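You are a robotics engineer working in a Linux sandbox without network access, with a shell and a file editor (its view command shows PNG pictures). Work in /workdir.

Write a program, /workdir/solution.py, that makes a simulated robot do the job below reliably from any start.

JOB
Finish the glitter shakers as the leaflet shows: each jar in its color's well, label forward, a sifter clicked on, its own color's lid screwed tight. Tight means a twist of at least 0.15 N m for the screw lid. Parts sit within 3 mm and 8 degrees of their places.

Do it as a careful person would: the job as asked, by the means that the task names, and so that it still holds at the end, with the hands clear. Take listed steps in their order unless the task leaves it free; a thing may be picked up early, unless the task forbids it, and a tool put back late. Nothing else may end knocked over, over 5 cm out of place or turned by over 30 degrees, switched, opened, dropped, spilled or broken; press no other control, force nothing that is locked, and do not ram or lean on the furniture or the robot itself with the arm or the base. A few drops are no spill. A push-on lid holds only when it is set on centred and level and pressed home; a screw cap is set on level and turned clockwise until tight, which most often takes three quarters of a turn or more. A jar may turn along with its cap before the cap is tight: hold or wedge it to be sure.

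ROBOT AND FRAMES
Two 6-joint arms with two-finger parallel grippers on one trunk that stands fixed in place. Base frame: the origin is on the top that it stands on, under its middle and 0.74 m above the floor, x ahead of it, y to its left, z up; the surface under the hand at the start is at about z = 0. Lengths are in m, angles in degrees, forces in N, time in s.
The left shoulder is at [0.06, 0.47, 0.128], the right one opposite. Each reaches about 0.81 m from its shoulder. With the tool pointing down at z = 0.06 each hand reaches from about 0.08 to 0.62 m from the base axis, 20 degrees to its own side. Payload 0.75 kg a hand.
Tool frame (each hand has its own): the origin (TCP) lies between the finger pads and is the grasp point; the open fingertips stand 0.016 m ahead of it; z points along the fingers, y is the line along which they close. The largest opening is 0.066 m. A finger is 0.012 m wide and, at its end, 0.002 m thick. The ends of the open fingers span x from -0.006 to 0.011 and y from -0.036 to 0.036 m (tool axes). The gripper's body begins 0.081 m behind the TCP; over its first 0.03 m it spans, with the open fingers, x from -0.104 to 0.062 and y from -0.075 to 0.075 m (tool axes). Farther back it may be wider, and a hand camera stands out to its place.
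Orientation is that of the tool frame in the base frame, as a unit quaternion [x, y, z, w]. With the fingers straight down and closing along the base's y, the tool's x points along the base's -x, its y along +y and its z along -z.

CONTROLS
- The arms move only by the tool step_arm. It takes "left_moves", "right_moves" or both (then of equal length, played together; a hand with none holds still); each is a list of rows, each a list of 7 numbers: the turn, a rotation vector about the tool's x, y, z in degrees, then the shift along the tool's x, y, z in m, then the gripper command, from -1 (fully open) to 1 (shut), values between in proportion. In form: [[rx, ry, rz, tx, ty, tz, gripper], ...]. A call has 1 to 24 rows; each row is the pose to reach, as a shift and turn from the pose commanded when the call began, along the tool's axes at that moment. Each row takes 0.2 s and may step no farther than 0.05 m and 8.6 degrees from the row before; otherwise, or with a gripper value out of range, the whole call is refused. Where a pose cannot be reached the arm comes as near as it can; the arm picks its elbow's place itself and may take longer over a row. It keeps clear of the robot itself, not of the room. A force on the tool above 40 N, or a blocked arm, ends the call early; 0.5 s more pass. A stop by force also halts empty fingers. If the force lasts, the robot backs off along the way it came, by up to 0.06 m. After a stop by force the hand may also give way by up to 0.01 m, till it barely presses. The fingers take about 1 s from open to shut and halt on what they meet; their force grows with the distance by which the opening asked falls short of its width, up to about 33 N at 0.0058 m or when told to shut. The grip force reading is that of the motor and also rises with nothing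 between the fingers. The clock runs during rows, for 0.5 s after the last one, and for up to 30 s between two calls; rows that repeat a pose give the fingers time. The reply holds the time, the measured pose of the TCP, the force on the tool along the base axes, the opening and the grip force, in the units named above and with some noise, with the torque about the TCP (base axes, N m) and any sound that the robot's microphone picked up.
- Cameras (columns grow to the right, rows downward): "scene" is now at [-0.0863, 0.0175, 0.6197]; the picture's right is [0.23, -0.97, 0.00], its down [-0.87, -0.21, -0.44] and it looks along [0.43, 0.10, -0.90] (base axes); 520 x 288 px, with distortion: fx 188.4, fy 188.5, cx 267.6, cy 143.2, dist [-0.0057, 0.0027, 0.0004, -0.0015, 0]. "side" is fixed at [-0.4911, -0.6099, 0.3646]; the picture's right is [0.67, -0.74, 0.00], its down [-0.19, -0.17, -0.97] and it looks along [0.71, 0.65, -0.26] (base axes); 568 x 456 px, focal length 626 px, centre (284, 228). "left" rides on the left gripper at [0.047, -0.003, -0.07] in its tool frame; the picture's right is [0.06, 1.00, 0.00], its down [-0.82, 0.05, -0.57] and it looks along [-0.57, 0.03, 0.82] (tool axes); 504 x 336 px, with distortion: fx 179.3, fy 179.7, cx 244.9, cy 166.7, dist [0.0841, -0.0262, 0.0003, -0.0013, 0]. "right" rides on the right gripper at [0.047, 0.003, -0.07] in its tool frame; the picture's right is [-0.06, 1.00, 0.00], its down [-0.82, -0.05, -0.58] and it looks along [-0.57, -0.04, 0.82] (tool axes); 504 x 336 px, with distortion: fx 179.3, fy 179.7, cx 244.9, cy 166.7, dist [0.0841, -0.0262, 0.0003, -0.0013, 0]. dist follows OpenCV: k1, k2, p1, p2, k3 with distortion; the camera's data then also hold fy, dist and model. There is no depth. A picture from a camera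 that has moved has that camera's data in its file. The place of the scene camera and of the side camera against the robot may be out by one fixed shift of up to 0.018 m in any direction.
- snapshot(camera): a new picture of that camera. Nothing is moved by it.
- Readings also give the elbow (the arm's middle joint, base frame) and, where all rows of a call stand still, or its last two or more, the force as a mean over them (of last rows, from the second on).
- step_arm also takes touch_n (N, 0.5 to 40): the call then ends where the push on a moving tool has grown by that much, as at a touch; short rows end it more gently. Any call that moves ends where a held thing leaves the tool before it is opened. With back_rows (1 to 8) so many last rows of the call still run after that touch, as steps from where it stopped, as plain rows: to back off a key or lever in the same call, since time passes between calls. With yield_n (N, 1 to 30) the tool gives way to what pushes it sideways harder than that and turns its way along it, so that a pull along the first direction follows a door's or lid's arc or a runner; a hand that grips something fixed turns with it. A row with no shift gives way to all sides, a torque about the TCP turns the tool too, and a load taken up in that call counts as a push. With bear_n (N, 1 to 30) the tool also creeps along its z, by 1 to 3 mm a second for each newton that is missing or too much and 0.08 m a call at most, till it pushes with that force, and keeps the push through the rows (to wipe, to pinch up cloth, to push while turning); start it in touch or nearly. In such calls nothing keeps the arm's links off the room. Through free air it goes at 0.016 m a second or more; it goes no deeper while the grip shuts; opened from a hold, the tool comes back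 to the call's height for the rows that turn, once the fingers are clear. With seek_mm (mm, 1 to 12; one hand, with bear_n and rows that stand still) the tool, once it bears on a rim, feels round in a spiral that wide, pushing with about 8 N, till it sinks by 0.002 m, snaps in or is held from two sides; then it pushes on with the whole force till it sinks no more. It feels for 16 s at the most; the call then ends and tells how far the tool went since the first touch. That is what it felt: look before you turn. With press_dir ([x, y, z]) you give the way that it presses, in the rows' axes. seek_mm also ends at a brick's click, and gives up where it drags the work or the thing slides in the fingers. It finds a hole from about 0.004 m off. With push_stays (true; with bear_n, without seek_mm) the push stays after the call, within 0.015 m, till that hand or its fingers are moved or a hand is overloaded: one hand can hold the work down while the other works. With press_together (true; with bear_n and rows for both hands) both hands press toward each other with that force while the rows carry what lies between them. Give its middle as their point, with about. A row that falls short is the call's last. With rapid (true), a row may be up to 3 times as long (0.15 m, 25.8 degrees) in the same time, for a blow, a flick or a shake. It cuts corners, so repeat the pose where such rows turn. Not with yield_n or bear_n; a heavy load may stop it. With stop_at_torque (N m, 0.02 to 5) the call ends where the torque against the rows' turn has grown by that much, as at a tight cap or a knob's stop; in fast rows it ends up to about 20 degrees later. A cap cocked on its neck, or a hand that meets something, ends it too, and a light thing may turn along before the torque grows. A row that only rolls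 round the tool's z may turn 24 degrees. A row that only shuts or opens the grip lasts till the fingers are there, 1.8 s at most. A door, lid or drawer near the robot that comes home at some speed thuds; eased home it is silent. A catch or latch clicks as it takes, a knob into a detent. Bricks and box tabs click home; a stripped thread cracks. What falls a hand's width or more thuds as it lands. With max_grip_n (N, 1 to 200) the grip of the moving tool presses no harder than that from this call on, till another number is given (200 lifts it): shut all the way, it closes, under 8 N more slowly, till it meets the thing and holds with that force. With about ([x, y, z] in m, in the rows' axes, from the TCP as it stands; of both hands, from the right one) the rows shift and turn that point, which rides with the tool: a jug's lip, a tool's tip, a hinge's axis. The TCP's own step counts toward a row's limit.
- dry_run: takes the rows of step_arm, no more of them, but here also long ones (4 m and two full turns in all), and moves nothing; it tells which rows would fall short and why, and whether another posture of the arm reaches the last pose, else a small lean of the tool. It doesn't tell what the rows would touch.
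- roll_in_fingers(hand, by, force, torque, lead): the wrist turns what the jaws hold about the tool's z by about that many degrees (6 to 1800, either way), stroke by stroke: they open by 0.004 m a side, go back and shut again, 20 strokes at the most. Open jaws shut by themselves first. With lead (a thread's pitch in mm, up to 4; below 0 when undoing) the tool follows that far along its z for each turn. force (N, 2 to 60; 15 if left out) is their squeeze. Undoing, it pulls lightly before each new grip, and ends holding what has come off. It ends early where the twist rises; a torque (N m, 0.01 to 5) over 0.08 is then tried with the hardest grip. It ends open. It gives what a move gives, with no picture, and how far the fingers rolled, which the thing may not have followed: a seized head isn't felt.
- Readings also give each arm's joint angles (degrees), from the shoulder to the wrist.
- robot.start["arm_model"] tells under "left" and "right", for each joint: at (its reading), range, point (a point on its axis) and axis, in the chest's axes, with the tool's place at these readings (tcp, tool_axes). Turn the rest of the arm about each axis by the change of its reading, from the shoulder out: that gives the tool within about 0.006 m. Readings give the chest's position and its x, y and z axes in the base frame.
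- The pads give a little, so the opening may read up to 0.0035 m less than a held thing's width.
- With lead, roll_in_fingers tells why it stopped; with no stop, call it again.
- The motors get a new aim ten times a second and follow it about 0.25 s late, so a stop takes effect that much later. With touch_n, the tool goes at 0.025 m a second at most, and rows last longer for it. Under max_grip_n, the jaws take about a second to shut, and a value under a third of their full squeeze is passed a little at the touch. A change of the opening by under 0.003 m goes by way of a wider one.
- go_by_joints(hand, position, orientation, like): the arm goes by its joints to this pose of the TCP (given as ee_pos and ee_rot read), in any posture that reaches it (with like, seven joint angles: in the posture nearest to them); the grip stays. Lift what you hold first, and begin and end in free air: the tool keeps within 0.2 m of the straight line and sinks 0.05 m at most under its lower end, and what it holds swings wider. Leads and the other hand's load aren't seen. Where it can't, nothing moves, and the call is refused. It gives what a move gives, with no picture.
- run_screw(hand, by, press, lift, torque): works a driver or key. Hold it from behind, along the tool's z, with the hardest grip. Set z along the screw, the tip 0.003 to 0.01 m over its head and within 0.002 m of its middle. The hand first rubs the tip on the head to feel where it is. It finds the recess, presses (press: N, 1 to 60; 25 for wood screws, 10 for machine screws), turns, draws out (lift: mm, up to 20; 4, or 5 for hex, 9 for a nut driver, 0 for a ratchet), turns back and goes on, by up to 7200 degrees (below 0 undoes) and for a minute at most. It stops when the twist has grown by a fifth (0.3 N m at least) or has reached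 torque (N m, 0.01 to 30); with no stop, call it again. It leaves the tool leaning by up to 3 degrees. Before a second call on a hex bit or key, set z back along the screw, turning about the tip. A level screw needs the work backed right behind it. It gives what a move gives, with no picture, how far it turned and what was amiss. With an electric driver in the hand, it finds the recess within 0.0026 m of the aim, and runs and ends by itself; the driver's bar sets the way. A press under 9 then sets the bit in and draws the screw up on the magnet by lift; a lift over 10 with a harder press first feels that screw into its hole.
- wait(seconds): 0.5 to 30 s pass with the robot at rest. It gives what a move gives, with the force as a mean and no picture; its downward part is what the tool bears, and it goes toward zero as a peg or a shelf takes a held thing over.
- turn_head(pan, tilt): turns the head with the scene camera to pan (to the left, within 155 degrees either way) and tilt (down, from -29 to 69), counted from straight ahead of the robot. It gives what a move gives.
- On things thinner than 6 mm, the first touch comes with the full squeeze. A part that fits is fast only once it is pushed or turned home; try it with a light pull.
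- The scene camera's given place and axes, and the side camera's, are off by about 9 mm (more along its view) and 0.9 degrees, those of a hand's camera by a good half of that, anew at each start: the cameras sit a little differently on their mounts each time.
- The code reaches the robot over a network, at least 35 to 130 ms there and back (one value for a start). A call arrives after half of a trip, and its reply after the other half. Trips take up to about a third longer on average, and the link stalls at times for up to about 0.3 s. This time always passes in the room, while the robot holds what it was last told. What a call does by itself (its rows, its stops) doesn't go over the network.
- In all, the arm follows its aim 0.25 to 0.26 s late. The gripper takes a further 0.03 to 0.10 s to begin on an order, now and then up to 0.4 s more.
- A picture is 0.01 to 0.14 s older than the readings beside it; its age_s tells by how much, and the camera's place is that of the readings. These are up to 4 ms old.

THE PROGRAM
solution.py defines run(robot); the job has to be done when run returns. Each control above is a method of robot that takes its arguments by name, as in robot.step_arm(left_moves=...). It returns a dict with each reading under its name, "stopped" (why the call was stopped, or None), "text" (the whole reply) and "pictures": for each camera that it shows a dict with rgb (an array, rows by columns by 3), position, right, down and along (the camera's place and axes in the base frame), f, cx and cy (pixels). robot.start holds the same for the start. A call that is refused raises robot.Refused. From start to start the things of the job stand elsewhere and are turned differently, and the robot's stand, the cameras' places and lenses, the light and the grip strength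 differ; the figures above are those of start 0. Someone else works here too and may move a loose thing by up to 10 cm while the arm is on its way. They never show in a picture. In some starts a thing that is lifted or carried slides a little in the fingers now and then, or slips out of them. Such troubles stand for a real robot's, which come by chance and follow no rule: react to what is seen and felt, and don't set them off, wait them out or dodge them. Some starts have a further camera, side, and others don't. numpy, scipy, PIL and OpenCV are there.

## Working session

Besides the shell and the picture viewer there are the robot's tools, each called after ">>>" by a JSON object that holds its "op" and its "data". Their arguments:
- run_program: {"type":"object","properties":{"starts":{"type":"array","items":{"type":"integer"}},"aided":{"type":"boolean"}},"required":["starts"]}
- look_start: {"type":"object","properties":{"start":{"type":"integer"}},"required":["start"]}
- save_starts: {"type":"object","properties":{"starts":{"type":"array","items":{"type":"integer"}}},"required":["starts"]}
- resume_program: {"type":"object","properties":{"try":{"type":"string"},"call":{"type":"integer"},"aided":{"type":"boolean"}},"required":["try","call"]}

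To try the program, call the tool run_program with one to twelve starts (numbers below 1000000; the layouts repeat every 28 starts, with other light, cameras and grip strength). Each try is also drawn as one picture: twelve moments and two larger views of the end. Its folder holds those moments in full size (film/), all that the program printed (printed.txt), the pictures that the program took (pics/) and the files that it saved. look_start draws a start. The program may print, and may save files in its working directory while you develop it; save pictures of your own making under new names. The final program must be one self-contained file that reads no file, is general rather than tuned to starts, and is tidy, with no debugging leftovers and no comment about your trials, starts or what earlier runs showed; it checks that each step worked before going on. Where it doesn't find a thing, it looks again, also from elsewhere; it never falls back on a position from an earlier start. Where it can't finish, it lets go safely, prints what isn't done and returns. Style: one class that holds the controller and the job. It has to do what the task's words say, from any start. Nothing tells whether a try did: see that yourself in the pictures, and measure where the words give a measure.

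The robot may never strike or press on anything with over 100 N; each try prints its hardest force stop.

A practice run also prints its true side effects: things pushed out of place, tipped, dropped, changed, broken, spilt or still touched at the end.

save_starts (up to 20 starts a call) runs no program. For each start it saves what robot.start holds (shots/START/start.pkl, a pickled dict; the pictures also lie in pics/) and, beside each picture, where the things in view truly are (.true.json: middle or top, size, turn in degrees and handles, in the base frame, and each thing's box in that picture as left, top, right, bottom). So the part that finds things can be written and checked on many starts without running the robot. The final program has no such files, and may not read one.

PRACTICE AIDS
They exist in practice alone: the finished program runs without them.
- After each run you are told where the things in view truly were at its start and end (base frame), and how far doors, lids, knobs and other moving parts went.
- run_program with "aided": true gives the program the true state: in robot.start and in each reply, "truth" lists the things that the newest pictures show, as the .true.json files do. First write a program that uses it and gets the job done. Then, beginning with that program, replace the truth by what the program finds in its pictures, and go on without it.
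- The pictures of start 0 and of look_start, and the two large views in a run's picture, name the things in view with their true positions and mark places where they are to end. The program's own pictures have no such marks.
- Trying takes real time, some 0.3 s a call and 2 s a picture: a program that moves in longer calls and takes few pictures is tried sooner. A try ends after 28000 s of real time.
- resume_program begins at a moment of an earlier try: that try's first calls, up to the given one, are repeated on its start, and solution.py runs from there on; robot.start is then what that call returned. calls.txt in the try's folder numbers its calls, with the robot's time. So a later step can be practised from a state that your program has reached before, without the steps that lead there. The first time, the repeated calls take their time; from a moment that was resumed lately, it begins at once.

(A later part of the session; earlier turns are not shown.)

```bash
cd /workdir && cat parts/p3* parts/p4*
```

```text
# ---------------------------------------------------------------------------------------------
# Finding things. A picture is laid flat on a level grid, where outlines keep their size.


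def level_grid(low, high, step):
    x, y = np.meshgrid(np.arange(low[0], high[0], step), np.arange(low[1], high[1], step), indexing="ij")
    return np.stack([x, y, np.zeros_like(x)], -1)


def laid_flat(view, points, screens=()):
    """The directions of the picture's edges at a level grid of points, and which of these it shows."""
    pixels = project(view, points)
    image = sample(view.smooth, pixels)
    seen = in_picture(view, pixels).astype(np.uint8)
    coarse = ~hidden(view.place, points[2::4, 2::4], screens)
    seen &= cv2.resize(coarse.astype(np.uint8), seen.shape[::-1], interpolation=cv2.INTER_NEAREST)
    return edge_directions(image) * seen[..., None], seen.astype(np.float32)


def level_match(grain, seen, edges, yaw, step):
    """For a level outline centred on each cell: how well the edges follow it, and what share of it shows."""
    points, along = edges[:, :3] @ turn(2, yaw).T, edges[:, 3:] @ turn(2, yaw).T
    half = int(norm(points[:, :2]).max() / step) + 1
    cells = tuple((np.round(points[:, :2] / step).astype(int) + half).T)
    kernel = np.zeros((2 * half + 1, 2 * half + 1, 3), np.float32)
    np.add.at(kernel, cells, np.c_[doubled(along[:, :2] * [1, -1]), np.ones(len(edges))] / len(edges))
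    sums = [cv2.filter2D(layer, -1, kernel[..., k], borderType=cv2.BORDER_CONSTANT)
            for k, layer in enumerate((grain[..., 0], grain[..., 1], seen))]
    return sums[0] + sums[1], sums[2]


def find_level(view, thing, yaws, middle, reach, taken=(), step=0.004):
    """The place within reach of a middle, and the yaw, at which the caddy or a tray fits best, and how well."""
    edges = outline(thing, None) if thing.kind == "caddy" else rectangle(*thing.half, TRAY_RIM / 2, 0.006)
    border = reach + norm(thing.half)
    grid = level_grid(middle - border, middle + border, step)
    grain, seen = laid_flat(view, grid + UP * edges[0, 2])
    grain = cv2.GaussianBlur(grain, (0, 0), 0.8)
    allowed = (np.abs(grid[..., :2] - middle) <= reach).all(-1) & (distance_to(taken, grid) > 0.03)
    merit = np.array([level_match(grain, seen, edges, yaw, step)[0] * allowed for yaw in yaws])
    best = np.unravel_index(merit.argmax(), merit.shape)
    return grid[best[1:]], yaws[best[0]], merit[best]


def plan_of(kind, tip):
    """A part's outline from straight above, round its middle, and the yaws at which that differs."""
    if tip != ON_SIDE:
        return ring(RADIUS[kind], HEIGHT[kind], 72), np.zeros(1)
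    if kind == "jar":
        middle = (JAR_SHOULDER - HEIGHT[kind]) / 2
        return rectangle(JAR_SHOULDER / 2, JAR_HALF, 1.6 * JAR_HALF, 0.002, middle), np.arange(0, 360, 15) * DEG
    return rectangle(HEIGHT[kind] / 2, RADIUS[kind], 1.4 * RADIUS[kind], 0.002), np.arange(0, 360, 20) * DEG


def likely_places(views, grid, kind, tip, screens, count):
    """The cells of a grid over which the views together best show such a part, each with a yaw."""
    edges, yaws = plan_of(kind, tip)
    step, tops = grid[1, 0, 0] - grid[0, 0, 0], grid + UP * (edges[0, 2] + TRAY_FLOOR / 2)
    total, weights = np.zeros((2, len(yaws)) + grid.shape[:2], np.float32)
    for view in views:
        sharp = sharpness(view, tops)
        if sharp.any():
            window = tuple(slice(max(cells.min() - 4, 0), cells.max() + 5) for cells in np.nonzero(sharp))
            grain, seen = laid_flat(view, tops[window], screens)
            for k, yaw in enumerate(yaws):
                match, share = level_match(grain, seen, edges, yaw, step)
                weight = sharp[window] * (share > 0.5)
                total[k][window] += weight * cv2.dilate(match, np.ones((3, 3)))
                weights[k][window] += weight * share
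    merits = total / (weights + 0.15)
    merit, found = cv2.GaussianBlur(merits.max(0), (0, 0), 1), []
    while len(found) < count and merit.max() > 0.25:
        best = np.unravel_index(merit.argmax(), merit.shape)
        found.append((grid[best], yaws[merits[:, best[0], best[1]].argmax()]))
        merit[norm(grid - grid[best]) < 0.016] = 0
    return found


def sharpness(view, points):
    """How much a view counts at these points of the table: 1 from close above, 0 from far or aslant."""
    away = norm(points - view.place)
    size = away / view.focal[0] * np.sqrt(away / np.maximum(view.place[2] - points[..., 2], 0.01))
    return np.clip(0.002 / size, 0, 1) ** 3 * (size < (0.0035 if view.name in HANDS else 0.006))


def find_leaflet(view):
    """The place and yaw of the leaflet, which stands behind the work and faces the robot."""
    edges = outline(Record(kind="leaflet"), None)[::2]
    places = level_grid([0.44, -0.2], [0.74, 0.22], 0.008).reshape(-1, 3)
    yaws = np.arange(-105, -74, 3) * DEG
    merit = np.array([agreement(view, edges, places, turn(2, yaw), 1.5) for yaw in yaws])
    best = np.unravel_index(merit.argmax(), merit.shape)
    return places[best[1]], yaws[best[0]]


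def find_heaps(view, known):
    """Cylinders that cover the large coloured things, such as cloth, which are none of the known ones."""
    step = 0.005
    grid = level_grid(*TABLE, step) + UP * 0.025
    pixels = project(view, grid)
    coloured = norm(tint(sample(view.smooth, pixels)) - view.cast) > 0.25
    coloured &= in_picture(view, pixels) & ~hidden(view.place, grid, known) & (grid[..., 0] > 0)
    depth = step * cv2.distanceTransform(cv2.medianBlur(coloured.astype(np.uint8), 5), cv2.DIST_L2, 5)
    count, blobs = cv2.connectedComponents((depth > 0.015).astype(np.uint8))
    depth *= np.isin(blobs, [k for k in range(1, count) if depth[blobs == k].max() > 0.045])
    heaps = []
    while len(heaps) < 12 and depth.max() > 0:
        best = np.unravel_index(depth.argmax(), depth.shape)
        heaps.append(cylinder(grid[best] * [1, 1, 0], depth[best] + 0.01, min(0.025 + depth[best], 0.075)))
        depth[norm(grid - grid[best]) < depth[best]] = 0
    return heaps


# ---------------------------------------------------------------------------------------------


class Trouble(Exception):
    """A step didn't work out; spot tells where a new look may help."""

    def __init__(self, reason, spot=None):
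        super().__init__(reason)
        self.spot = spot


class Refusal(Trouble):
    """The robot turned a call down, and nothing moved."""


class ShakerJob:
    """The controller of the two arms and the job that they do."""

    def __init__(self, robot):
        self.robot = robot
        self.state = robot.start
        self.sounds = ""
        self.errors = np.zeros(40)
        self.marks, self.sightings, self.things, self.heaps = [], [], [], []
        self.caddy = None
        self.working = None
        self.errand = None
        self.tries, self.placings = Counter(), Counter()
        self.searches = 0
        self.arms = {}
        for hand in HANDS:
            place, axes = self.read_pose(hand)
            camera = make_view(hand, robot.start["pictures"][hand])
            self.arms[hand] = Record(
                mount=(axes.T @ (camera.place - place), axes.T @ camera.axes), aim=None, way=np.zeros(6),
                trim=np.zeros((2, 6)), grip=-1.0, load=None, hold=None, pressed=False, fingers_known=False)

    # -- What the robot reads, and what that means in truth ------------------------------------

    def call(self, control, **arguments):
        try:
            reply = getattr(self.robot, control)(**arguments)
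        except self.robot.Refused as refusal:
            raise Refusal(f"{control} was refused: {refusal}") from refusal
        if "left_ee_pos" in reply:
            self.state = reply
            self.sounds += "".join(row for row in reply["text"].splitlines() if row.startswith("heard"))
        return reply

    def read_pose(self, hand):
        return np.array(self.state[hand + "_ee_pos"]), Rotation.from_quat(self.state[hand + "_ee_rot"]).as_matrix()

    def read_joints(self, hand):
        place, axes = self.read_pose(hand)
        return inverse(place - SHOULDER[hand], axes)

    def gap(self, hand):
        return self.state[hand + "_finger_gap"]

    def true_arm(self, hand, joints):
        """As forward, but in the base frame and with the arm's errors allowed for."""
        errors = self.errors[ERRORS_OF[hand]]
        place, axes, points, lines = forward(joints + joint_errors(joints, errors))
        base = SHOULDER[hand] + errors[8:11]
        return place + base, axes, points + base, lines

    def pose(self, hand):
        return self.true_arm(hand, self.read_joints(hand))[:2]

    def load_pose(self, hand):
        (place, axes), hold = self.pose(hand), self.arms[hand].hold
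        return place + axes @ hold[0], axes @ hold[1]

    def joints_for(self, hand, place, axes):
        """What the joints read when the tool truly has that pose."""
        errors = self.errors[ERRORS_OF[hand]]
        joints = inverse(place - SHOULDER[hand] - errors[8:11], axes)
        return joints - joint_errors(joints, errors)

    def camera_on(self, hand, place, axes):
        errors, mount = self.errors[ERRORS_OF[hand]], self.arms[hand].mount
        return place + apply(axes, mount[0] + errors[11:14]), axes @ rotation(errors[14:17]) @ mount[1]

    def camera_of(self, name, reading):
        """A camera's true pose, and how it shifts and turns with each of its errors."""
        if name == "scene":
            errors = self.errors[ERRORS_OF[name]]
            place, axes = reading
            return place + axes @ errors[:3], axes @ rotation(errors[3:]), np.kron(np.eye(2), axes)
        tool_place, tool, points, lines = self.true_arm(name, reading)
        place, axes = self.camera_on(name, tool_place, tool)
        joints = np.vstack([np.cross(lines, place - points).T, lines.T])
        return place, axes, np.c_[joints, joints[:, 1:3] * levers(reading), np.eye(6)[:, :3], np.kron(np.eye(2), tool)]

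    # -- The model of the table ----------------------------------------------------------------

    def add_thing(self, kind, place, yaw, tip=UPRIGHT, half=None):
        thing = Record(kind=kind, colour=None, half=half, seat=None, home=False, label=np.zeros(4), inspected=False,
                       spoilt=[], missed=0, turned=0.0)
        self.things.append(thing)
        self.set_place(thing, place, yaw, tip)
        return thing

    def set_place(self, thing, place, yaw, tip=UPRIGHT, doubt=0.02):
        """A thing rests somewhere anew: earlier sightings of it go on serving the calibration only."""
        thing.place, thing.yaw, thing.tip = np.array(place, float), yaw, tip
        thing.mark = len(self.marks)
        doubts = [doubt, doubt, 0.001, 0.2] if thing.kind in KINDS else [doubt, doubt, 0.0002, 10 * doubt]
        self.marks.append(Record(guess=np.r_[place, yaw], value=np.r_[place, yaw], tip=tip, doubt=np.array(doubts)))

    def loosen(self, thing, doubt):
        """A thing may have shifted on its level by about that much."""
        self.set_place(thing, [*thing.place[:2], self.marks[thing.mark].guess[2]], thing.yaw, thing.tip, doubt)

    def forget(self, part):
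        self.things = [thing for thing in self.things if thing is not part]

    def of_kind(self, *kinds):
        return [thing for thing in self.things if thing.kind in kinds]

    def resting_things(self, but=()):
        left_out = [*but, *(arm.load for arm in self.arms.values())]
        return [thing for thing in self.things if not any(thing is other for other in left_out)]

    def loose_parts(self):
        return [thing for thing in self.resting_things() if thing.kind in KINDS and thing.seat is None]

    def obstacles(self, but=()):
        return [body for thing in self.resting_things(but) for body in solids_of(thing)] + self.heaps + robot_solids()

    def floor_under(self, spot):
        """The point of the table, a tray or the caddy's top under a spot."""
        spot = spot * [1, 1, 0]
        under = [thing.kind for thing in self.of_kind("tray", "caddy") if distance_to([footprint(thing)], spot) < 0]
        return spot + UP * (CADDY[2] if "caddy" in under else TRAY_FLOOR if under else 0)

    def seated(self, kind, index):
        return next((thing for thing in self.of_kind(kind) if thing.seat == index), None)

    def seat_of(self, kind, index):
        """Where a part's foot is when it is home in or over that well."""
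        return self.caddy.place + axes_of(self.caddy) @ well_offset(index) + UP * (WELL_FLOOR + SEAT_HEIGHT[kind])

    # -- Sightings and calibration -------------------------------------------------------------

    def picture(self, name):
        view = make_view(name, self.call("snapshot", camera=name)["pictures"][name])
        view.reading = view.place, view.axes
        if name in HANDS:
            mount = self.arms[name].mount
            tool = view.axes @ mount[1].T
            view.reading = inverse(view.place - tool @ mount[0] - SHOULDER[name], tool)
            view.gap = self.gap(name)
        view.screens = [body for hand in HANDS for body in self.arm_solids(hand, hand != name)]
        self.aim_views([view])
        return view

    def aim_views(self, views):
        """Give views their cameras' poses as they are now known."""
        for view in views:
            view.place, view.axes, _ = self.camera_of(view.name, view.reading)
            if view.name in HANDS:
                view.tool = self.true_arm(view.name, view.reading)[:2]
                mask_fingers(view, view.tool, view.gap, 3 if self.arms[view.name].fingers_known else 14)

    def arm_solids(self, hand, whole):
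        """What a hand carries, and the whole arm too if asked."""
        place, axes, points, _ = self.true_arm(hand, self.read_joints(hand))
        bodies = [rod(points[1], points[2], 0.045), rod(points[2], points[4], 0.04),
                  solid(place + axes @ [-0.02, 0, -0.16], axes, [0.085, 0.075, 0.08]),
                  solid(place + axes @ [0, 0, -0.032], axes, [0.022, 0.068, 0.05])] if whole else []
        load = self.arms[hand].load
        return bodies + (part_solids(load.kind, *self.load_pose(hand), 0.001) if load else [])

    def screens(self, view, but=()):
        """What may hide a thing in that view."""
        return self.obstacles([*but, *self.of_kind("tray")]) + view.screens

    def visible_outline(self, view, thing, but=()):
        """The part of a thing's outline that this view should show, and what share of it that is."""
        axes = axes_of(thing)
        edges = outline(thing, (view.place - thing.place) @ axes)
        points, pixels, _ = drawn(view, edges, thing.place, axes)
        seen = in_picture(view, pixels)
        if seen.any():
            seen &= ~hidden(view.place, points + UP * 0.0005, self.screens(view, [thing, *but]))
        return edges[seen], seen.mean()

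    def fit(self, view, thing, reach):
        """A thing's outline fitted within reach of where it is expected, if enough of it is in view."""
        edges, share = self.visible_outline(view, thing)
        if share < (0.4 if thing.kind in KINDS else 0.12) or len(edges) < 14:
            return None
        axes = axes_of(thing)
        tilt = (0.2 if thing.kind in KINDS else 1) * DEG
        return fit_outline(view, edges, best_place(view, edges, thing.place, axes, reach), axes,
                           [0.005, 0.005, 0.0015, tilt, tilt, 6 * DEG])

    def sight(self, view, thing, reach=0.004):
        fit = self.fit(view, thing, reach)
        if fit and fit.share > 0.6:
            self.keep_sighting(view, thing.mark, fit)

    def sight_all(self, views, things, reach=0.004):
        for view in views:
            for thing in things:
                if view.name == "scene" or sharpness(view, thing.place + UP * 0.02):
                    self.sight(view, thing, reach)
        self.adjust()
        self.aim_views(views)

    def keep_sighting(self, view, mark, fit):
        """Store a fit in its camera's frame, as rows of a least squares problem."""
        values, vectors = np.linalg.eigh(fit.weights + 1e-6 * np.eye(6))
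        root = np.sqrt(np.maximum(values, 1e-6))
        rows, aims = (vectors * root).T, vectors.T @ fit.pull / root
        slack = np.r_[[0.0002 + 0.002 * norm(fit.place - view.place)] * 3, [0.15 * DEG] * 3]
        soften = np.linalg.inv(np.linalg.cholesky(np.eye(6) + (rows * slack**2) @ rows.T))
        self.sightings.append(Record(
            name=view.name, reading=view.reading, mark=mark, place=(fit.place - view.place) @ view.axes,
            axes=view.axes.T @ fit.axes, rows=soften @ rows @ np.kron(np.eye(2), view.axes), aims=soften @ aims))

    def adjust(self, rounds=2):
        """Find the robot's errors and the things' places that agree best with all sightings."""
        doubt = np.concatenate([ARM_DOUBT, ARM_DOUBT, SCENE_DOUBT] + [mark.doubt for mark in self.marks])
        for _ in range(rounds):
            off = np.concatenate([self.errors] + [mark.value - mark.guess for mark in self.marks])
            matrix, pull = np.diag(1 / doubt**2), -off / doubt**2
            cameras = {}
            for seen in self.sightings:
                if id(seen.reading) not in cameras:
                    cameras[id(seen.reading)] = self.camera_of(seen.name, seen.reading)
                columns, slopes, miss = self.sighting_terms(seen, *cameras[id(seen.reading)])
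                weight = 1 / (1 + miss @ miss / 25)
                matrix[np.ix_(columns, columns)] += weight * slopes.T @ slopes
                pull[columns] -= weight * slopes.T @ miss
            step = np.linalg.solve(matrix, pull)
            self.errors += step[:40]
            for mark, change in zip(self.marks, step[40:].reshape(-1, 4)):
                mark.value += change
        for thing in self.things:
            value = self.marks[thing.mark].value
            thing.place, thing.yaw = value[:3].copy(), value[3]

    def sighting_terms(self, seen, eye, camera, effects):
        """The unknowns that a sighting bears on, its slopes against them and its present misfit."""
        columns = np.arange(40)[ERRORS_OF[seen.name]]
        if seen.mark is None:
            place, axes = self.true_arm(seen.name, seen.reading)[:2]
            columns, effects, own = columns[11:], effects[:, 11:], np.zeros((6, 0))
        else:
            mark = self.marks[seen.mark]
            place, axes = mark.value[:3], upright(mark.value[3], mark.tip)
            columns, own = np.r_[columns, 40 + 4 * seen.mark + np.arange(4)], np.eye(6)[:, [0, 1, 2, 5]]
        slopes = np.c_[-np.vstack([effects[:3] + np.cross(effects[3:].T, place - eye).T, effects[3:]]), own]
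        twist = cv2.Rodrigues(camera.T @ axes @ seen.axes.T)[0][:, 0]
        miss = seen.rows @ np.r_[(place - eye) @ camera - seen.place, twist] - seen.aims
        return columns, seen.rows @ np.kron(np.eye(2), camera.T) @ slopes, miss

    def sight_fingers(self, hand, views):
        """Tie a hand's camera to its fingertips: they stay dark while the background changes."""
        view = Record(**vars(views[-1]))
        view.smooth = np.max([other.smooth for other in views], axis=0)
        view.smooth = np.minimum(view.smooth, np.percentile(view.smooth[:100], 10))
        view.clear = np.ones_like(view.clear)
        edges = finger_outline(view.gap)
        fit = fit_outline(view, edges, *view.tool, [0.005] * 3 + [0.7 * DEG] * 3, (16, 12, 8, 5, 3, 2, 1.5, 1.5))
        if fit.share > 0.8:
            self.keep_sighting(view, None, fit)
            self.arms[hand].fingers_known = True

    # -- Driving the arms ----------------------------------------------------------------------

    def lag(self, hand, joints, way):
        """How far a joint's aim has to lead it when it last moved that way: sag and friction."""
        shoulder, elbow = levers(joints)
        sag = np.array([0, -0.05 - 1.25 * shoulder, -0.45 * elbow, 0, 0, 0])
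        friction = np.array([0.16, 0.28 + 0.65 * shoulder, 0.36, 0.12, 0.15, 0.15])
        back, forth = self.arms[hand].trim
        return (sag + friction * way) * DEG + back * (1 - way) / 2 + forth * (1 + way) / 2

    def lead(self, hand, joints, aim, wanted):
        """Where the joints will be and what to aim them at, on the way to the wanted angles."""
        arm = self.arms[hand]
        turns_back = (wanted - joints) * arm.way < 0
        moves = np.abs(wanted - joints) > np.where(turns_back, [0.05, 0.12, 0.08, 0.12, 0.12, 0.4], 0.04) * DEG
        arm.way = np.where(moves, np.sign(wanted - joints), arm.way)
        return np.where(moves, wanted, joints), np.where(moves, wanted + self.lag(hand, wanted, arm.way), aim)

    def command(self, hand, aim, control, /, **arguments):
        """A call that leaves an arm with that aim, unless it is stopped; the load has to stay in hand."""
        arm = self.arms[hand]
        reply = self.call(control, **arguments)
        arm.aim = None if reply["stopped"] or "out of reach" in reply["text"] else aim
        if arm.load and self.gap(hand) < GRIPPED[arm.load.kind] / 2:
            raise Trouble(f"the {arm.load.kind} slipped out of the fingers")
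        if reply["stopped"] and "stop_at_torque" not in arguments:
            raise Trouble(f"the {hand} arm was stopped: {reply['stopped']}")
        return reply

    def send(self, hand, aim):
        """Give the joints a new aim nearby: directly, which is exact, or else by rows."""
        place, axes = forward(aim)[:2]
        try:
            self.command(hand, aim, "go_by_joints", hand=hand, position=(place + SHOULDER[hand]).tolist(),
                         orientation=Rotation.from_matrix(axes).as_quat().tolist(), like=self.state[hand + "_joint angles"])
        except Refusal:
            self.step_through(hand, [aim])

    def step_through(self, hand, goals):
        """Take the joints' aim through these goals, by rows no longer than they may be."""
        arm = self.arms[hand]
        aims = [self.read_joints(hand) if arm.aim is None else arm.aim]
        for goal in goals:
            (here, frame), (there, turned) = forward(aims[-1])[:2], forward(goal)[:2]
            parts = int(max(norm(there - here) / 0.047, norm(rotation_vector(frame.T @ turned)) / (8.1 * DEG))) + 1
            aims += list(np.linspace(aims[-1], goal, parts + 1)[1:])
        for first in range(0, len(aims) - 1, 24):
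            if first and arm.aim is None:
                raise Trouble(f"the {hand} arm fell short on its way")
            batch = np.array(aims[first:first + 25])
            places, frames = forward(batch)[:2]
            rows = np.c_[rotation_vector(frames[0].T @ frames) / DEG, (places - places[0]) @ frames[0], np.full(len(batch), arm.grip)]
            self.command(hand, batch[-1], "step_arm", **{hand + "_moves": rows[1:].tolist()})

    def relax(self, hand):
        """Aim an arm at where it is, so that it neither presses nor creeps."""
        joints = self.read_joints(hand)
        self.arms[hand].way = np.zeros(6)
        self.send(hand, joints + self.lag(hand, joints, 0))

    def reach(self, hand, place, axes, free=True):
        """A short, exact move. In free air, the joints' lag is learnt from it."""
        arm = self.arms[hand]
        if arm.aim is None:
            self.relax(hand)
        start = self.read_joints(hand)
        wanted, aim = self.lead(hand, start, arm.aim, self.joints_for(hand, place, axes))
        self.send(hand, aim)
        miss = wanted - self.read_joints(hand)
        if free and np.abs(miss).max() < 1.2 * DEG:
            arm.trim += 0.7 * miss * (wanted != start) * (arm.way == np.array([[-1], [1]]))
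            arm.trim = np.clip(arm.trim, -0.6 * DEG, 0.6 * DEG)

    def settle(self, hand, place, axes, point=np.zeros(3), within=0.0006):
        """Nudge the tool until a point that rides with it is that close to its goal; height counts for less."""
        for _ in range(5):
            here, frame = self.pose(hand)
            if norm((place + axes @ point - here - frame @ point) * [1, 1, 0.4]) < within:
                break
            self.reach(hand, place, axes)

    def drive(self, hand, places, axes):
        """Take the tool through these poses, about one a row."""
        arm = self.arms[hand]
        if arm.aim is None:
            self.relax(hand)
        joints, aims = self.read_joints(hand), [arm.aim]
        for wanted in self.joints_for(hand, places, axes):
            joints, aim = self.lead(hand, joints, aims[-1], wanted)
            aims.append(aim)
        self.step_through(hand, aims[1:])

    def glide(self, hand, place, axes, step=0.035):
        self.drive(hand, *route(self.pose(hand), (place, axes), SHOULDER[hand], step))

    def rise(self, hand, height):
        """Lift the hand straight up, as far as it reaches."""
        place, axes = self.pose(hand)
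        self.glide(hand, *self.raised(hand, place, axes, place[2] + height), 0.015)

    def set_gap(self, hand, gap):
        arm = self.arms[hand]
        arm.grip = float(np.clip(1 - 2 * gap / OPEN, -1, 1))
        self.command(hand, arm.aim, "step_arm", **{hand + "_moves": [[0.0] * 6 + [arm.grip]]})
```

```bash
cd /workdir && cat parts/p5* parts/p6*
```

```text
    # -- Finding the things --------------------------------------------------------------------

    def survey(self):
        """Look the table over, calibrate the robot on the furniture, and find the parts."""
        for hand in HANDS:
            self.glide(hand, *station(hand, *PARKED, 0.25))
        views = [self.find_furniture()]
        for hand in HANDS:
            sweep = self.sweep(hand, 0.22)
            self.calibrate(hand, sweep)
            views += sweep
        self.aim_views(views)
        self.face_caddy(views)
        self.set_place(self.of_kind("leaflet")[0], *find_leaflet(views[0]))
        self.sight_all(views, self.things, 0.008)
        self.heaps = find_heaps(views[0], self.screens(views[0]) + [footprint(tray) for tray in self.of_kind("tray")])
        self.find_parts(views, TABLE, [UPRIGHT])

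    def overview(self, pan=0, tilt=62):
        self.use(None)
        self.call("turn_head", pan=pan, tilt=tilt)
        return self.picture("scene")

    def sweep(self, hand, height):
        poses = [station(hand, *stop, height) for stop in SWEEP]
        return [self.view_from(hand, pose) for pose in poses if self.clearance(hand, *pose, OPEN) > 0.01]

    def view_from(self, hand, pose):
        self.travel(hand, *pose)
        return self.picture(hand)

    def find_furniture(self):
        """Find the caddy, the trays and the leaflet with the head's camera; gives the view that shows them."""
        for pan, tilt in ((0, 62), (15, 55), (-15, 55), (0, 48)):
            view, self.things = self.overview(pan, tilt), []
            for kind, half in (("caddy", CADDY[:2]), ("tray", TRAYS[0]), ("tray", TRAYS[1])):
                place, yaw, merit = find_level(view, Record(kind=kind, half=half), np.arange(-180, 0, 3) * DEG,
                                               TABLE.mean(0), (TABLE[1] - TABLE[0]) / 2, map(footprint, self.things))
                if merit > 0.4:
                    self.add_thing(kind, place, yaw, half=half)
            if len(self.things) == 3:
                break
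        if not self.of_kind("caddy"):
            raise Trouble("the caddy is nowhere to be seen")
        self.caddy = self.of_kind("caddy")[0]
        self.sight_all([view], self.things)
        self.add_thing("leaflet", *find_leaflet(view))
        return view

    def best_views(self, views, things):
        pairs = [(view, thing) for view in views for thing in things]
        return sorted(pairs, key=lambda pair: -self.visible_outline(*pair)[1] * sharpness(pair[0], pair[1].place))

    def fit_afar(self, view, thing, reach, turns):
        """As fit, for the caddy or a tray that may lie far from where it is expected."""
        found = Record(**vars(thing))
        found.place, found.yaw, _ = find_level(view, thing, thing.yaw + turns * DEG, thing.place[:2], reach)
        edges, share = self.visible_outline(view, found, [thing, *self.of_kind(*KINDS)])
        if share < 0.3:
            return None
        fit = fit_outline(view, edges, found.place, axes_of(found), [0.01] * 3 + [3 * DEG] * 3, (8, 6, 4, 3, 2, 1.5, 1.5))
        return fit if fit.share > 0.7 else None

    def calibrate(self, hand, views):
        """Find an arm's errors from how the furniture and its own fingers lie in its views."""
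        found = 0
        for view, thing in self.best_views(views, self.of_kind("caddy", "tray"))[:10]:
            self.aim_views([view])
            fit = self.fit_afar(view, thing, 0.03 if found else 0.07, np.arange(-12, 13, 2))
            if fit:
                self.keep_sighting(view, thing.mark, fit)
                self.adjust(4)
                found += 1
        self.aim_views(views)
        self.sight_fingers(hand, views)
        self.adjust()

    def side_tint(self, view, thing, axes, middle, half_width, half_height):
        """How much a view counts for a patch that faces along -y of these axes, and the patch's tint."""
        x, z = np.meshgrid(np.linspace(-half_width, half_width, 11), np.linspace(-half_height, half_height, 7))
        points = thing.place + (middle + np.stack([x, 0 * x, z], -1).reshape(-1, 3)) @ axes.T
        ray, pixels = points.mean(0) - view.place, project(view, points)
        facing = ray @ axes[:, 1] / norm(ray)
        seen = in_picture(view, pixels) & (facing > 0.17)
        if seen.mean() > 0.7:
            seen &= ~hidden(view.place, points, self.screens(view, [thing]))
        if seen.mean() < 0.7:
            return 0, np.zeros(2)
        size = norm(ray) / view.focal[0] / np.sqrt(facing)
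        return np.clip((0.0042 - size) / 0.0015, 0, 1), np.median(tint(sample(view.smooth, pixels[seen])), 0)

    def face_caddy(self, views):
        """Turn the caddy's frame so that its -y side is the one with stickers, which are bluer than wood."""
        evidence = 0
        for view in views:
            for sign, axes in ((1, axes_of(self.caddy)), (-1, turn(2, self.caddy.yaw + np.pi))):
                for index in (1, 2, 3):
                    middle = well_offset(index) + [0, -CADDY[1], CADDY[2] / 2]
                    weight, colour = self.side_tint(view, self.caddy, axes, middle, 0.012, 0.006)
                    evidence += sign * weight * (0.25 - (colour - view.cast) @ [1, -1])
        if evidence < -0.3:
            self.set_place(self.caddy, self.caddy.place, self.caddy.yaw + np.pi)

    def print_contrast(self, view, jar, axes):
        """How much darker than the gaps between them the lines of a label are on a jar's -y side."""
        x, z = np.broadcast_arrays(np.linspace(-0.009, 0.009, 19), np.add.outer(PRINT_HEIGHTS, np.arange(-5, 6) / 2000)[..., None])
        points = jar.place + np.stack([x, 0 * x - JAR_HALF, z], -1) @ axes.T
        level = np.log(sample(view.smooth, project(view, points)).mean((2, 3)) + 12)
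        darker = (level[:-2:2] + level[2::2]) / 2 - level[1::2]
        return np.minimum(darker[0], darker[1] + darker[2]).max()

    def read_label(self, view, jar):
        """Add what a view says on which side of a jar bears the label. On white, only print proves it."""
        way = np.array(LABEL_TINT[jar.colour])
        for side in range(4):
            axes = turn(2, jar.yaw + side * np.pi / 2)
            upper, label = self.side_tint(view, jar, axes, [0, -JAR_HALF, 0.05], 0.011, 0.007)
            lower, plain = self.side_tint(view, jar, axes, [0, -JAR_HALF, 0.0175], 0.011, 0.0065)
            evidence = np.clip((label - plain) @ way / (way @ way) - 0.45, -0.45, 0.45)
            if jar.colour == "white":
                evidence = min(evidence, 20 * max(self.print_contrast(view, jar, axes) - 0.015, 0))
            jar.label[side] += min(upper, lower) * evidence

    def label_turn(self, jar):
        """How far round from a jar's -y side its label is, or None while that is in doubt."""
        second, best = np.sort(jar.label)[-2:]
        return jar.label.argmax() * np.pi / 2 if best - second > 0.35 and best > -0.2 else None

    def examine(self, views, part, but=()):
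        """Move a part to where it fits the views best nearby, and note how well it fits and is seen."""
        weights = [sharpness(view, middle_of(part)) for view in views]
        views = [(view, weight) for view, weight in zip(views, weights) if weight > 0.3 * np.sort(weights)[-4:].mean()]
        coarse = np.arange(-10, 11, 10) if part.tip == ON_SIDE else np.arange(-45, 45, 9) if part.kind == "jar" else [0]
        for step, turns in ((0.002, coarse), (0.0007, [-4, 0, 4] if len(coarse) > 1 else [0])):
            shifts, fits = step * level_grid([-2, -2], [3, 3], 1).reshape(-1, 3), []
            for yaw in part.yaw + np.array(turns) * DEG:
                trial = resting(part.kind, part.tip, self.floor_under(middle_of(part)), yaw)
                total, weights = np.zeros(len(shifts)), 0
                for view, weight in views:
                    edges, share = self.visible_outline(view, trial, but)
                    if share > 0.35:
                        total += weight * share * agreement(view, edges, trial.place + shifts, axes_of(trial), 0)
                        weights += weight * share
                fits.append((total.max() / (weights + 0.15), weights, trial.place + shifts[total.argmax()], yaw))
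            merit, part.seen, part.place, part.yaw = max(fits, key=lambda fit: fit[0])
        part.merit = merit / LEAST_MERIT[part.kind]
        return part

    def colour_costs(self, views, part):
        """How far a part's tint is from that of each colour."""
        middle = part.place + UP * HEIGHT[part.kind] if part.tip == UPRIGHT else middle_of(part)
        points = middle + level_grid([-0.009] * 2, [0.01] * 2, 0.003).reshape(-1, 3)
        total, weights = np.zeros(2), 1e-6
        for view in views:
            pixels = project(view, points)
            if in_picture(view, pixels).all() and not hidden(view.place, points, self.screens(view, [part])).any():
                colours = sample(view.smooth, pixels)
                weight = sharpness(view, middle) * (0.1 if np.median(colours.max(1)) > 250 else 1)
                total, weights = total + weight * (np.median(tint(colours), 0) - view.cast), weights + weight
        return norm(total / weights - [TINT[colour] for colour in COLOURS]) ** 2

    def room_for(self, part):
        solids = self.obstacles(self.of_kind("tray"))
        return distance_to(solids, middle_of(part)) > (0.003 if part.tip == ON_SIDE else 0.012)

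    def find_parts(self, views, region, tips):
        """Add the missing parts that these views show in a region of the table."""
        grid, screens = level_grid(*region, 0.002), self.obstacles(self.of_kind("tray"))
        missing = {kind: 4 - len(self.of_kind(kind)) for kind in KINDS}
        trials = [resting(kind, tip, spot, yaw) for kind in KINDS for tip in tips if missing[kind]
                  for spot, yaw in likely_places(views, grid, kind, tip, screens, 2 * missing[kind] + 3)]
        trials = [self.examine(views, trial) for trial in trials if self.room_for(trial)]
        found = []
        for trial in sorted(trials, key=lambda trial: -trial.merit):
            if trial.merit > 1 and len(self.of_kind(trial.kind)) < 4 and self.room_for(trial):
                found.append(self.add_thing(trial.kind, trial.place, trial.yaw, trial.tip))
        self.sight_all(views, found)
        for kind in ("jar", "lid"):
            parts = [part for part in found if part.kind == kind]
            free = [k for k, colour in enumerate(COLOURS) if all(part.colour != colour for part in self.of_kind(kind))]
            costs = np.array([self.colour_costs(views, part)[free] for part in parts]).reshape(len(parts), len(free))
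            for row, column in zip(*linear_sum_assignment(costs)):
                parts[row].colour = COLOURS[free[column]]
        for jar in self.of_kind("jar"):
            if jar.tip == UPRIGHT and any(jar is part for part in found):
                for view in views:
                    self.read_label(view, jar)

    # -- Planning ------------------------------------------------------------------------------

    def within_reach(self, hand, places, axes):
        joints = self.joints_for(hand, places, axes)
        return ((joints > JOINT_LOW) & (joints < JOINT_HIGH)).all(-1)

    def clearance(self, hand, places, axes, gap, but=(), load=None):
        """The room left round the hand, its forearm and a load (kind, hold) at each pose; -1 if out of reach."""
        balls = hand_balls(gap)
        if load:
            carried, (place, frame) = part_balls(load[0]), load[1]
            balls = np.vstack([balls, np.c_[carried[:, :3] @ frame.T + place, carried[:, 3]]])
        points = places[..., None, :] + balls[:, :3] @ transposed(axes)
        room = (distance_to(near(self.obstacles(but), points, 0.07), points) - balls[:, 3]).min(-1)
        bulk = balls[:, 2] < -0.04
        room = np.minimum(room, (points[..., bulk, 2] - balls[bulk, 3]).min(-1))
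        joints = self.true_arm(hand, self.joints_for(hand, places, axes))[2]
        forearm = np.stack([joints[..., 2, :] * share + joints[..., 4, :] * (1 - share) for share in (0.2, 0.4, 0.6)], -2)
        room = np.minimum(room, distance_to(robot_solids()[:2], forearm).min(-1) - 0.04)
        return np.where(self.within_reach(hand, places, axes), np.minimum(room, 0.025), -1)

    def column(self, hand, places, axes, rises, gap, but, load=None):
        """The least room on the way straight up from each of these poses."""
        ways = places[..., None, :] + np.array(rises)[:, None] * UP
        return self.clearance(hand, ways, np.repeat(axes[..., None, :, :], len(rises), -3), gap, but, load).min(-1)

    def comfort(self, hand, places, axes):
        """A small bonus for poses with the wrist near its middle and the arm neither folded nor stretched."""
        joints = self.joints_for(hand, places, axes)
        radius = norm((places - SHOULDER[hand])[..., :2])
        return (-0.001 * ((joints[..., [3, 5]] / np.pi) ** 2) @ [8, 1]
                - 0.02 * np.maximum(np.abs(radius - 0.36) - 0.14, 0))

    def raised(self, hand, place, axes, height, radius=1.0):
        """That pose, at least that high, and drawn in to a radius round the shoulder and into reach."""
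        out = (place - SHOULDER[hand]) * [1, 1, 0]
        radii = np.maximum(min(norm(out), radius), 0.2 if height > place[2] + 0.08 else 0) - np.arange(70) * 0.004
        places = SHOULDER[hand] * [1, 1, 0] + out / norm(out) * radii[:, None] + UP * max(place[2], height)
        return places[np.argmax(self.within_reach(hand, places, axes))], axes

    def find_way(self, hand, start, goal):
        """Of a few ways over the things, the lowest that leaves room; by how much it falls short; its least room."""
        arm, best = self.arms[hand], None
        for radius in (1.0, 0.42, 0.3):
            for height in (0, 0.07, 0.1, 0.13, 0.16, 0.2, 0.24, 0.3):
                stops = [start, self.raised(hand, *start, height), self.raised(hand, *start, height, radius),
                         self.raised(hand, *goal, height, radius), self.raised(hand, *goal, height), goal]
                legs = [route(a, b, SHOULDER[hand], 0.012) for a, b in zip(stops, stops[1:])]
                places, axes = (np.vstack([start[k][None]] + [leg[k] for leg in legs]) for k in (0, 1))
                room = self.clearance(hand, places, axes, self.gap(hand), load=arm.load and (arm.load.kind, arm.hold))
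                if arm.load:
                    middles = places + apply(axes, arm.hold[0] + arm.hold[1][:, 2] * HEIGHT[arm.load.kind] / 2)
                    room = np.minimum(room, middles[:, 2] - max(HEIGHT[arm.load.kind], WIDTH[arm.load.kind]) / 2 + 0.01)
                swept = np.cumsum(np.r_[0, norm(np.diff(places[:, :2], axis=0)) + 0.05 * norm(np.diff(axes[..., 0], axis=0))])
                needed = np.minimum(room[0] + 0.25 * swept, room[-1] + 0.25 * (swept[-1] - swept))
                lack = (np.minimum(needed - 0.002, 0.022) - room).max()
                if best is None or lack < best[1]:
                    best = stops, lack, room.min()
                if lack <= 0:
                    return best
        return best

    def travel(self, hand, place, axes):
        """Take the tool to a pose by a way that keeps it and its load clear of everything."""
        self.use(hand)
        stops, lack, room = self.find_way(hand, self.pose(hand), (place, axes))
        if lack > 0.003 and room < 0.004:
            raise Trouble(f"the {hand} hand finds no clear way")
        places, frames = [], []
        for a, b in zip(stops, stops[1:]):
            if norm(a[0] - b[0]) + norm(a[1] - b[1]).max() > 1e-4:
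                leg = route(a, b, SHOULDER[hand], 0.035)
                places += [*leg[0], b[0]]
                frames += [*leg[1], b[1]]
        if places:
            self.drive(hand, np.array(places[:-1]), np.array(frames[:-1]))

    def use(self, hand):
        """Make a hand, or none, the working one; the other swings out to its own side."""
        if self.working not in (None, hand):
            self.travel(self.working, *station(self.working, *PARKED, 0.25))
        self.working = hand

    def grip_pose(self, grip, part):
        return tool_for(grip.hold, part.place, upright(part.yaw + grip.turn, part.tip))

    def grip_room(self, hand, part, places, axes, gap):
        """The room that the fingers have on their way down to a part and while they shut."""
        return np.minimum(self.column(hand, places, axes, [0, 0.01, 0.025, HOVER[part.kind]], gap, [part]),
                          self.clearance(hand, places, axes, WIDTH[part.kind], [part]))

    def grips(self, hand, part, pitches):
        """The ways in which a hand can take a part, best first. Pitches count from the part's own axis."""
        count = 1 if part.tip == ON_SIDE else 4 if part.kind == "jar" else 24
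        turns, found = np.arange(count) * 2 * np.pi / count, []
        for pitch, facing, height in product(pitches, (0, np.pi) if count == 1 else (0,), GRIP_HEIGHTS[part.kind]):
            level = height + 0.005 * abs(np.sin(pitch * DEG))
            hold = hold_for(part.kind, downward(facing, pitch * DEG), level if abs(pitch) < 90 else HEIGHT[part.kind] - level)
            places, axes = tool_for(hold, part.place, upright(part.yaw + turns, part.tip))
            if not self.within_reach(hand, places, axes).any():
                continue
            merit = self.comfort(hand, places, axes) - 0.0001 * abs(pitch) - 1.2 * (height - GRIP_HEIGHTS[part.kind][0])
            for closing, spoilt in part.spoilt:
                merit -= 0.008 * (axes[:, :, 1] @ closing) ** 8 * (1 if spoilt == height else 0.3)
            for spare in (0.018, 0.008):
                room = self.grip_room(hand, part, places, axes, WIDTH[part.kind] + spare)
                found += [Record(hand=hand, hold=hold, height=height, turn=turns[k], gap=WIDTH[part.kind] + spare,
                                 merit=merit[k] + min(room[k], 0.008) + 0.3 * spare) for k in np.flatnonzero(room > 0.0005)]
        return sorted(found, key=lambda grip: -grip.merit)

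    def fitting(self, hand, part, hold, index, yaws):
        """The best of these yaws for a part so held to be put home at that well, and its merit (below 0 if none)."""
        places, axes = tool_for(hold, self.seat_of(part.kind, index), upright(yaws))
        stack = [part] + [thing for thing in self.things if thing.seat == index]
        room = self.column(hand, places, axes, [0, 0.02, 0.05], WIDTH[part.kind] + 0.009, stack)
        room = np.minimum(room, self.clearance(hand, places + apply(axes, PEEK[part.kind]), axes, WIDTH[part.kind], stack))
        merit = np.where(room > 0.001, 0.01 + np.minimum(room, 0.012) + self.comfort(hand, places, axes), -1)
        return yaws[merit.argmax()], merit.max()

    def home_yaws(self, part, turn=0.0):
        """The yaws at which a part, its frame turned by that much, may be put home."""
        if part.kind != "jar":
            return np.arange(24) * np.pi / 12
        return np.array([self.caddy.yaw - (self.label_turn(part) or 0) + turn])

    def direct_grip(self, part, index):
        """The best grip with which one hand can both take a part and put it home, if there is one."""
        best = None
        for hand in HANDS:
            for grip in self.grips(hand, part, [0])[:8 if part.kind == "jar" else 1]:
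                merit = self.fitting(hand, part, grip.hold, index, self.home_yaws(part, grip.turn))[1]
                grip.merit += merit
                if merit > 0 and (best is None or grip.merit > best.merit):
                    best = grip
        return best

    def stopover(self, hand, part, hold, index):
        """The part as it could be stood on a free spot: a quarter turn more upright, or in reach of its well."""
        tip = max(part.tip - 1, UPRIGHT)
        plain = hold_for(part.kind, downward(0), GRIP_HEIGHTS[part.kind][0])
        yaws = self.caddy.yaw + np.arange(24) * np.pi / 12
        takers = [taker for taker in HANDS if self.fitting(taker, part, plain, index, yaws[::6])[1] > 0]
        spots = level_grid([0.06, -0.45], [0.5, 0.45], 0.015).reshape(-1, 3)
        free = distance_to(self.obstacles([part]) + [footprint(tray) for tray in self.of_kind("tray")], spots + UP * 0.005)
        strain = {name: np.maximum(np.abs(norm((spots - SHOULDER[name])[:, :2]) - 0.37) - 0.12, 0) for name in HANDS}
        merit = np.minimum(free, 0.07) - 0.05 * norm(spots - part.place) - 0.5 * strain[hand]
        if part.tip == UPRIGHT and takers:
            merit -= 0.5 * np.min([strain[taker] for taker in takers], axis=0)
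        for spot in spots[np.argsort(-np.where(free > 0.035, merit, -9))[:60]]:
            frames = upright(yaws, tip)
            feet = spot + UP * (WIDTH if tip == ON_SIDE else HEIGHT)[part.kind] / 2 - frames[..., 2] * HEIGHT[part.kind] / 2
            places, axes = tool_for(hold, feet, frames)
            room = self.column(hand, places, axes, [0, 0.02, 0.05], WIDTH[part.kind] + 0.012, [part], (part.kind, hold))
            best = np.argmax(np.minimum(room, 0.015) + self.comfort(hand, places, axes))
            stood = Record(**{**vars(part), "place": feet[best], "yaw": yaws[best], "tip": tip, "spoilt": []})
            if room[best] > 0.003 and (part.tip != UPRIGHT or self.onward_grip(part, stood, index)):
                return stood
        return None

    def onward_grip(self, part, stood, index):
        """A direct grip for a part once it stands elsewhere."""
        things, self.things = self.things, [stood if thing is part else thing for thing in self.things]
        grip, self.things = self.direct_grip(stood, index), things
        return grip

    def stopover_grip(self, part, index):
        """The best grip with which a part can be taken to a stopover, if there is one."""
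        grips = [grip for hand in HANDS for grip in self.grips(hand, part, PITCHES[part.tip])[:4]]
        grips.sort(key=lambda grip: -grip.merit)
        return next((grip for grip in grips if self.stopover(grip.hand, part, grip.hold, index)), None)
```

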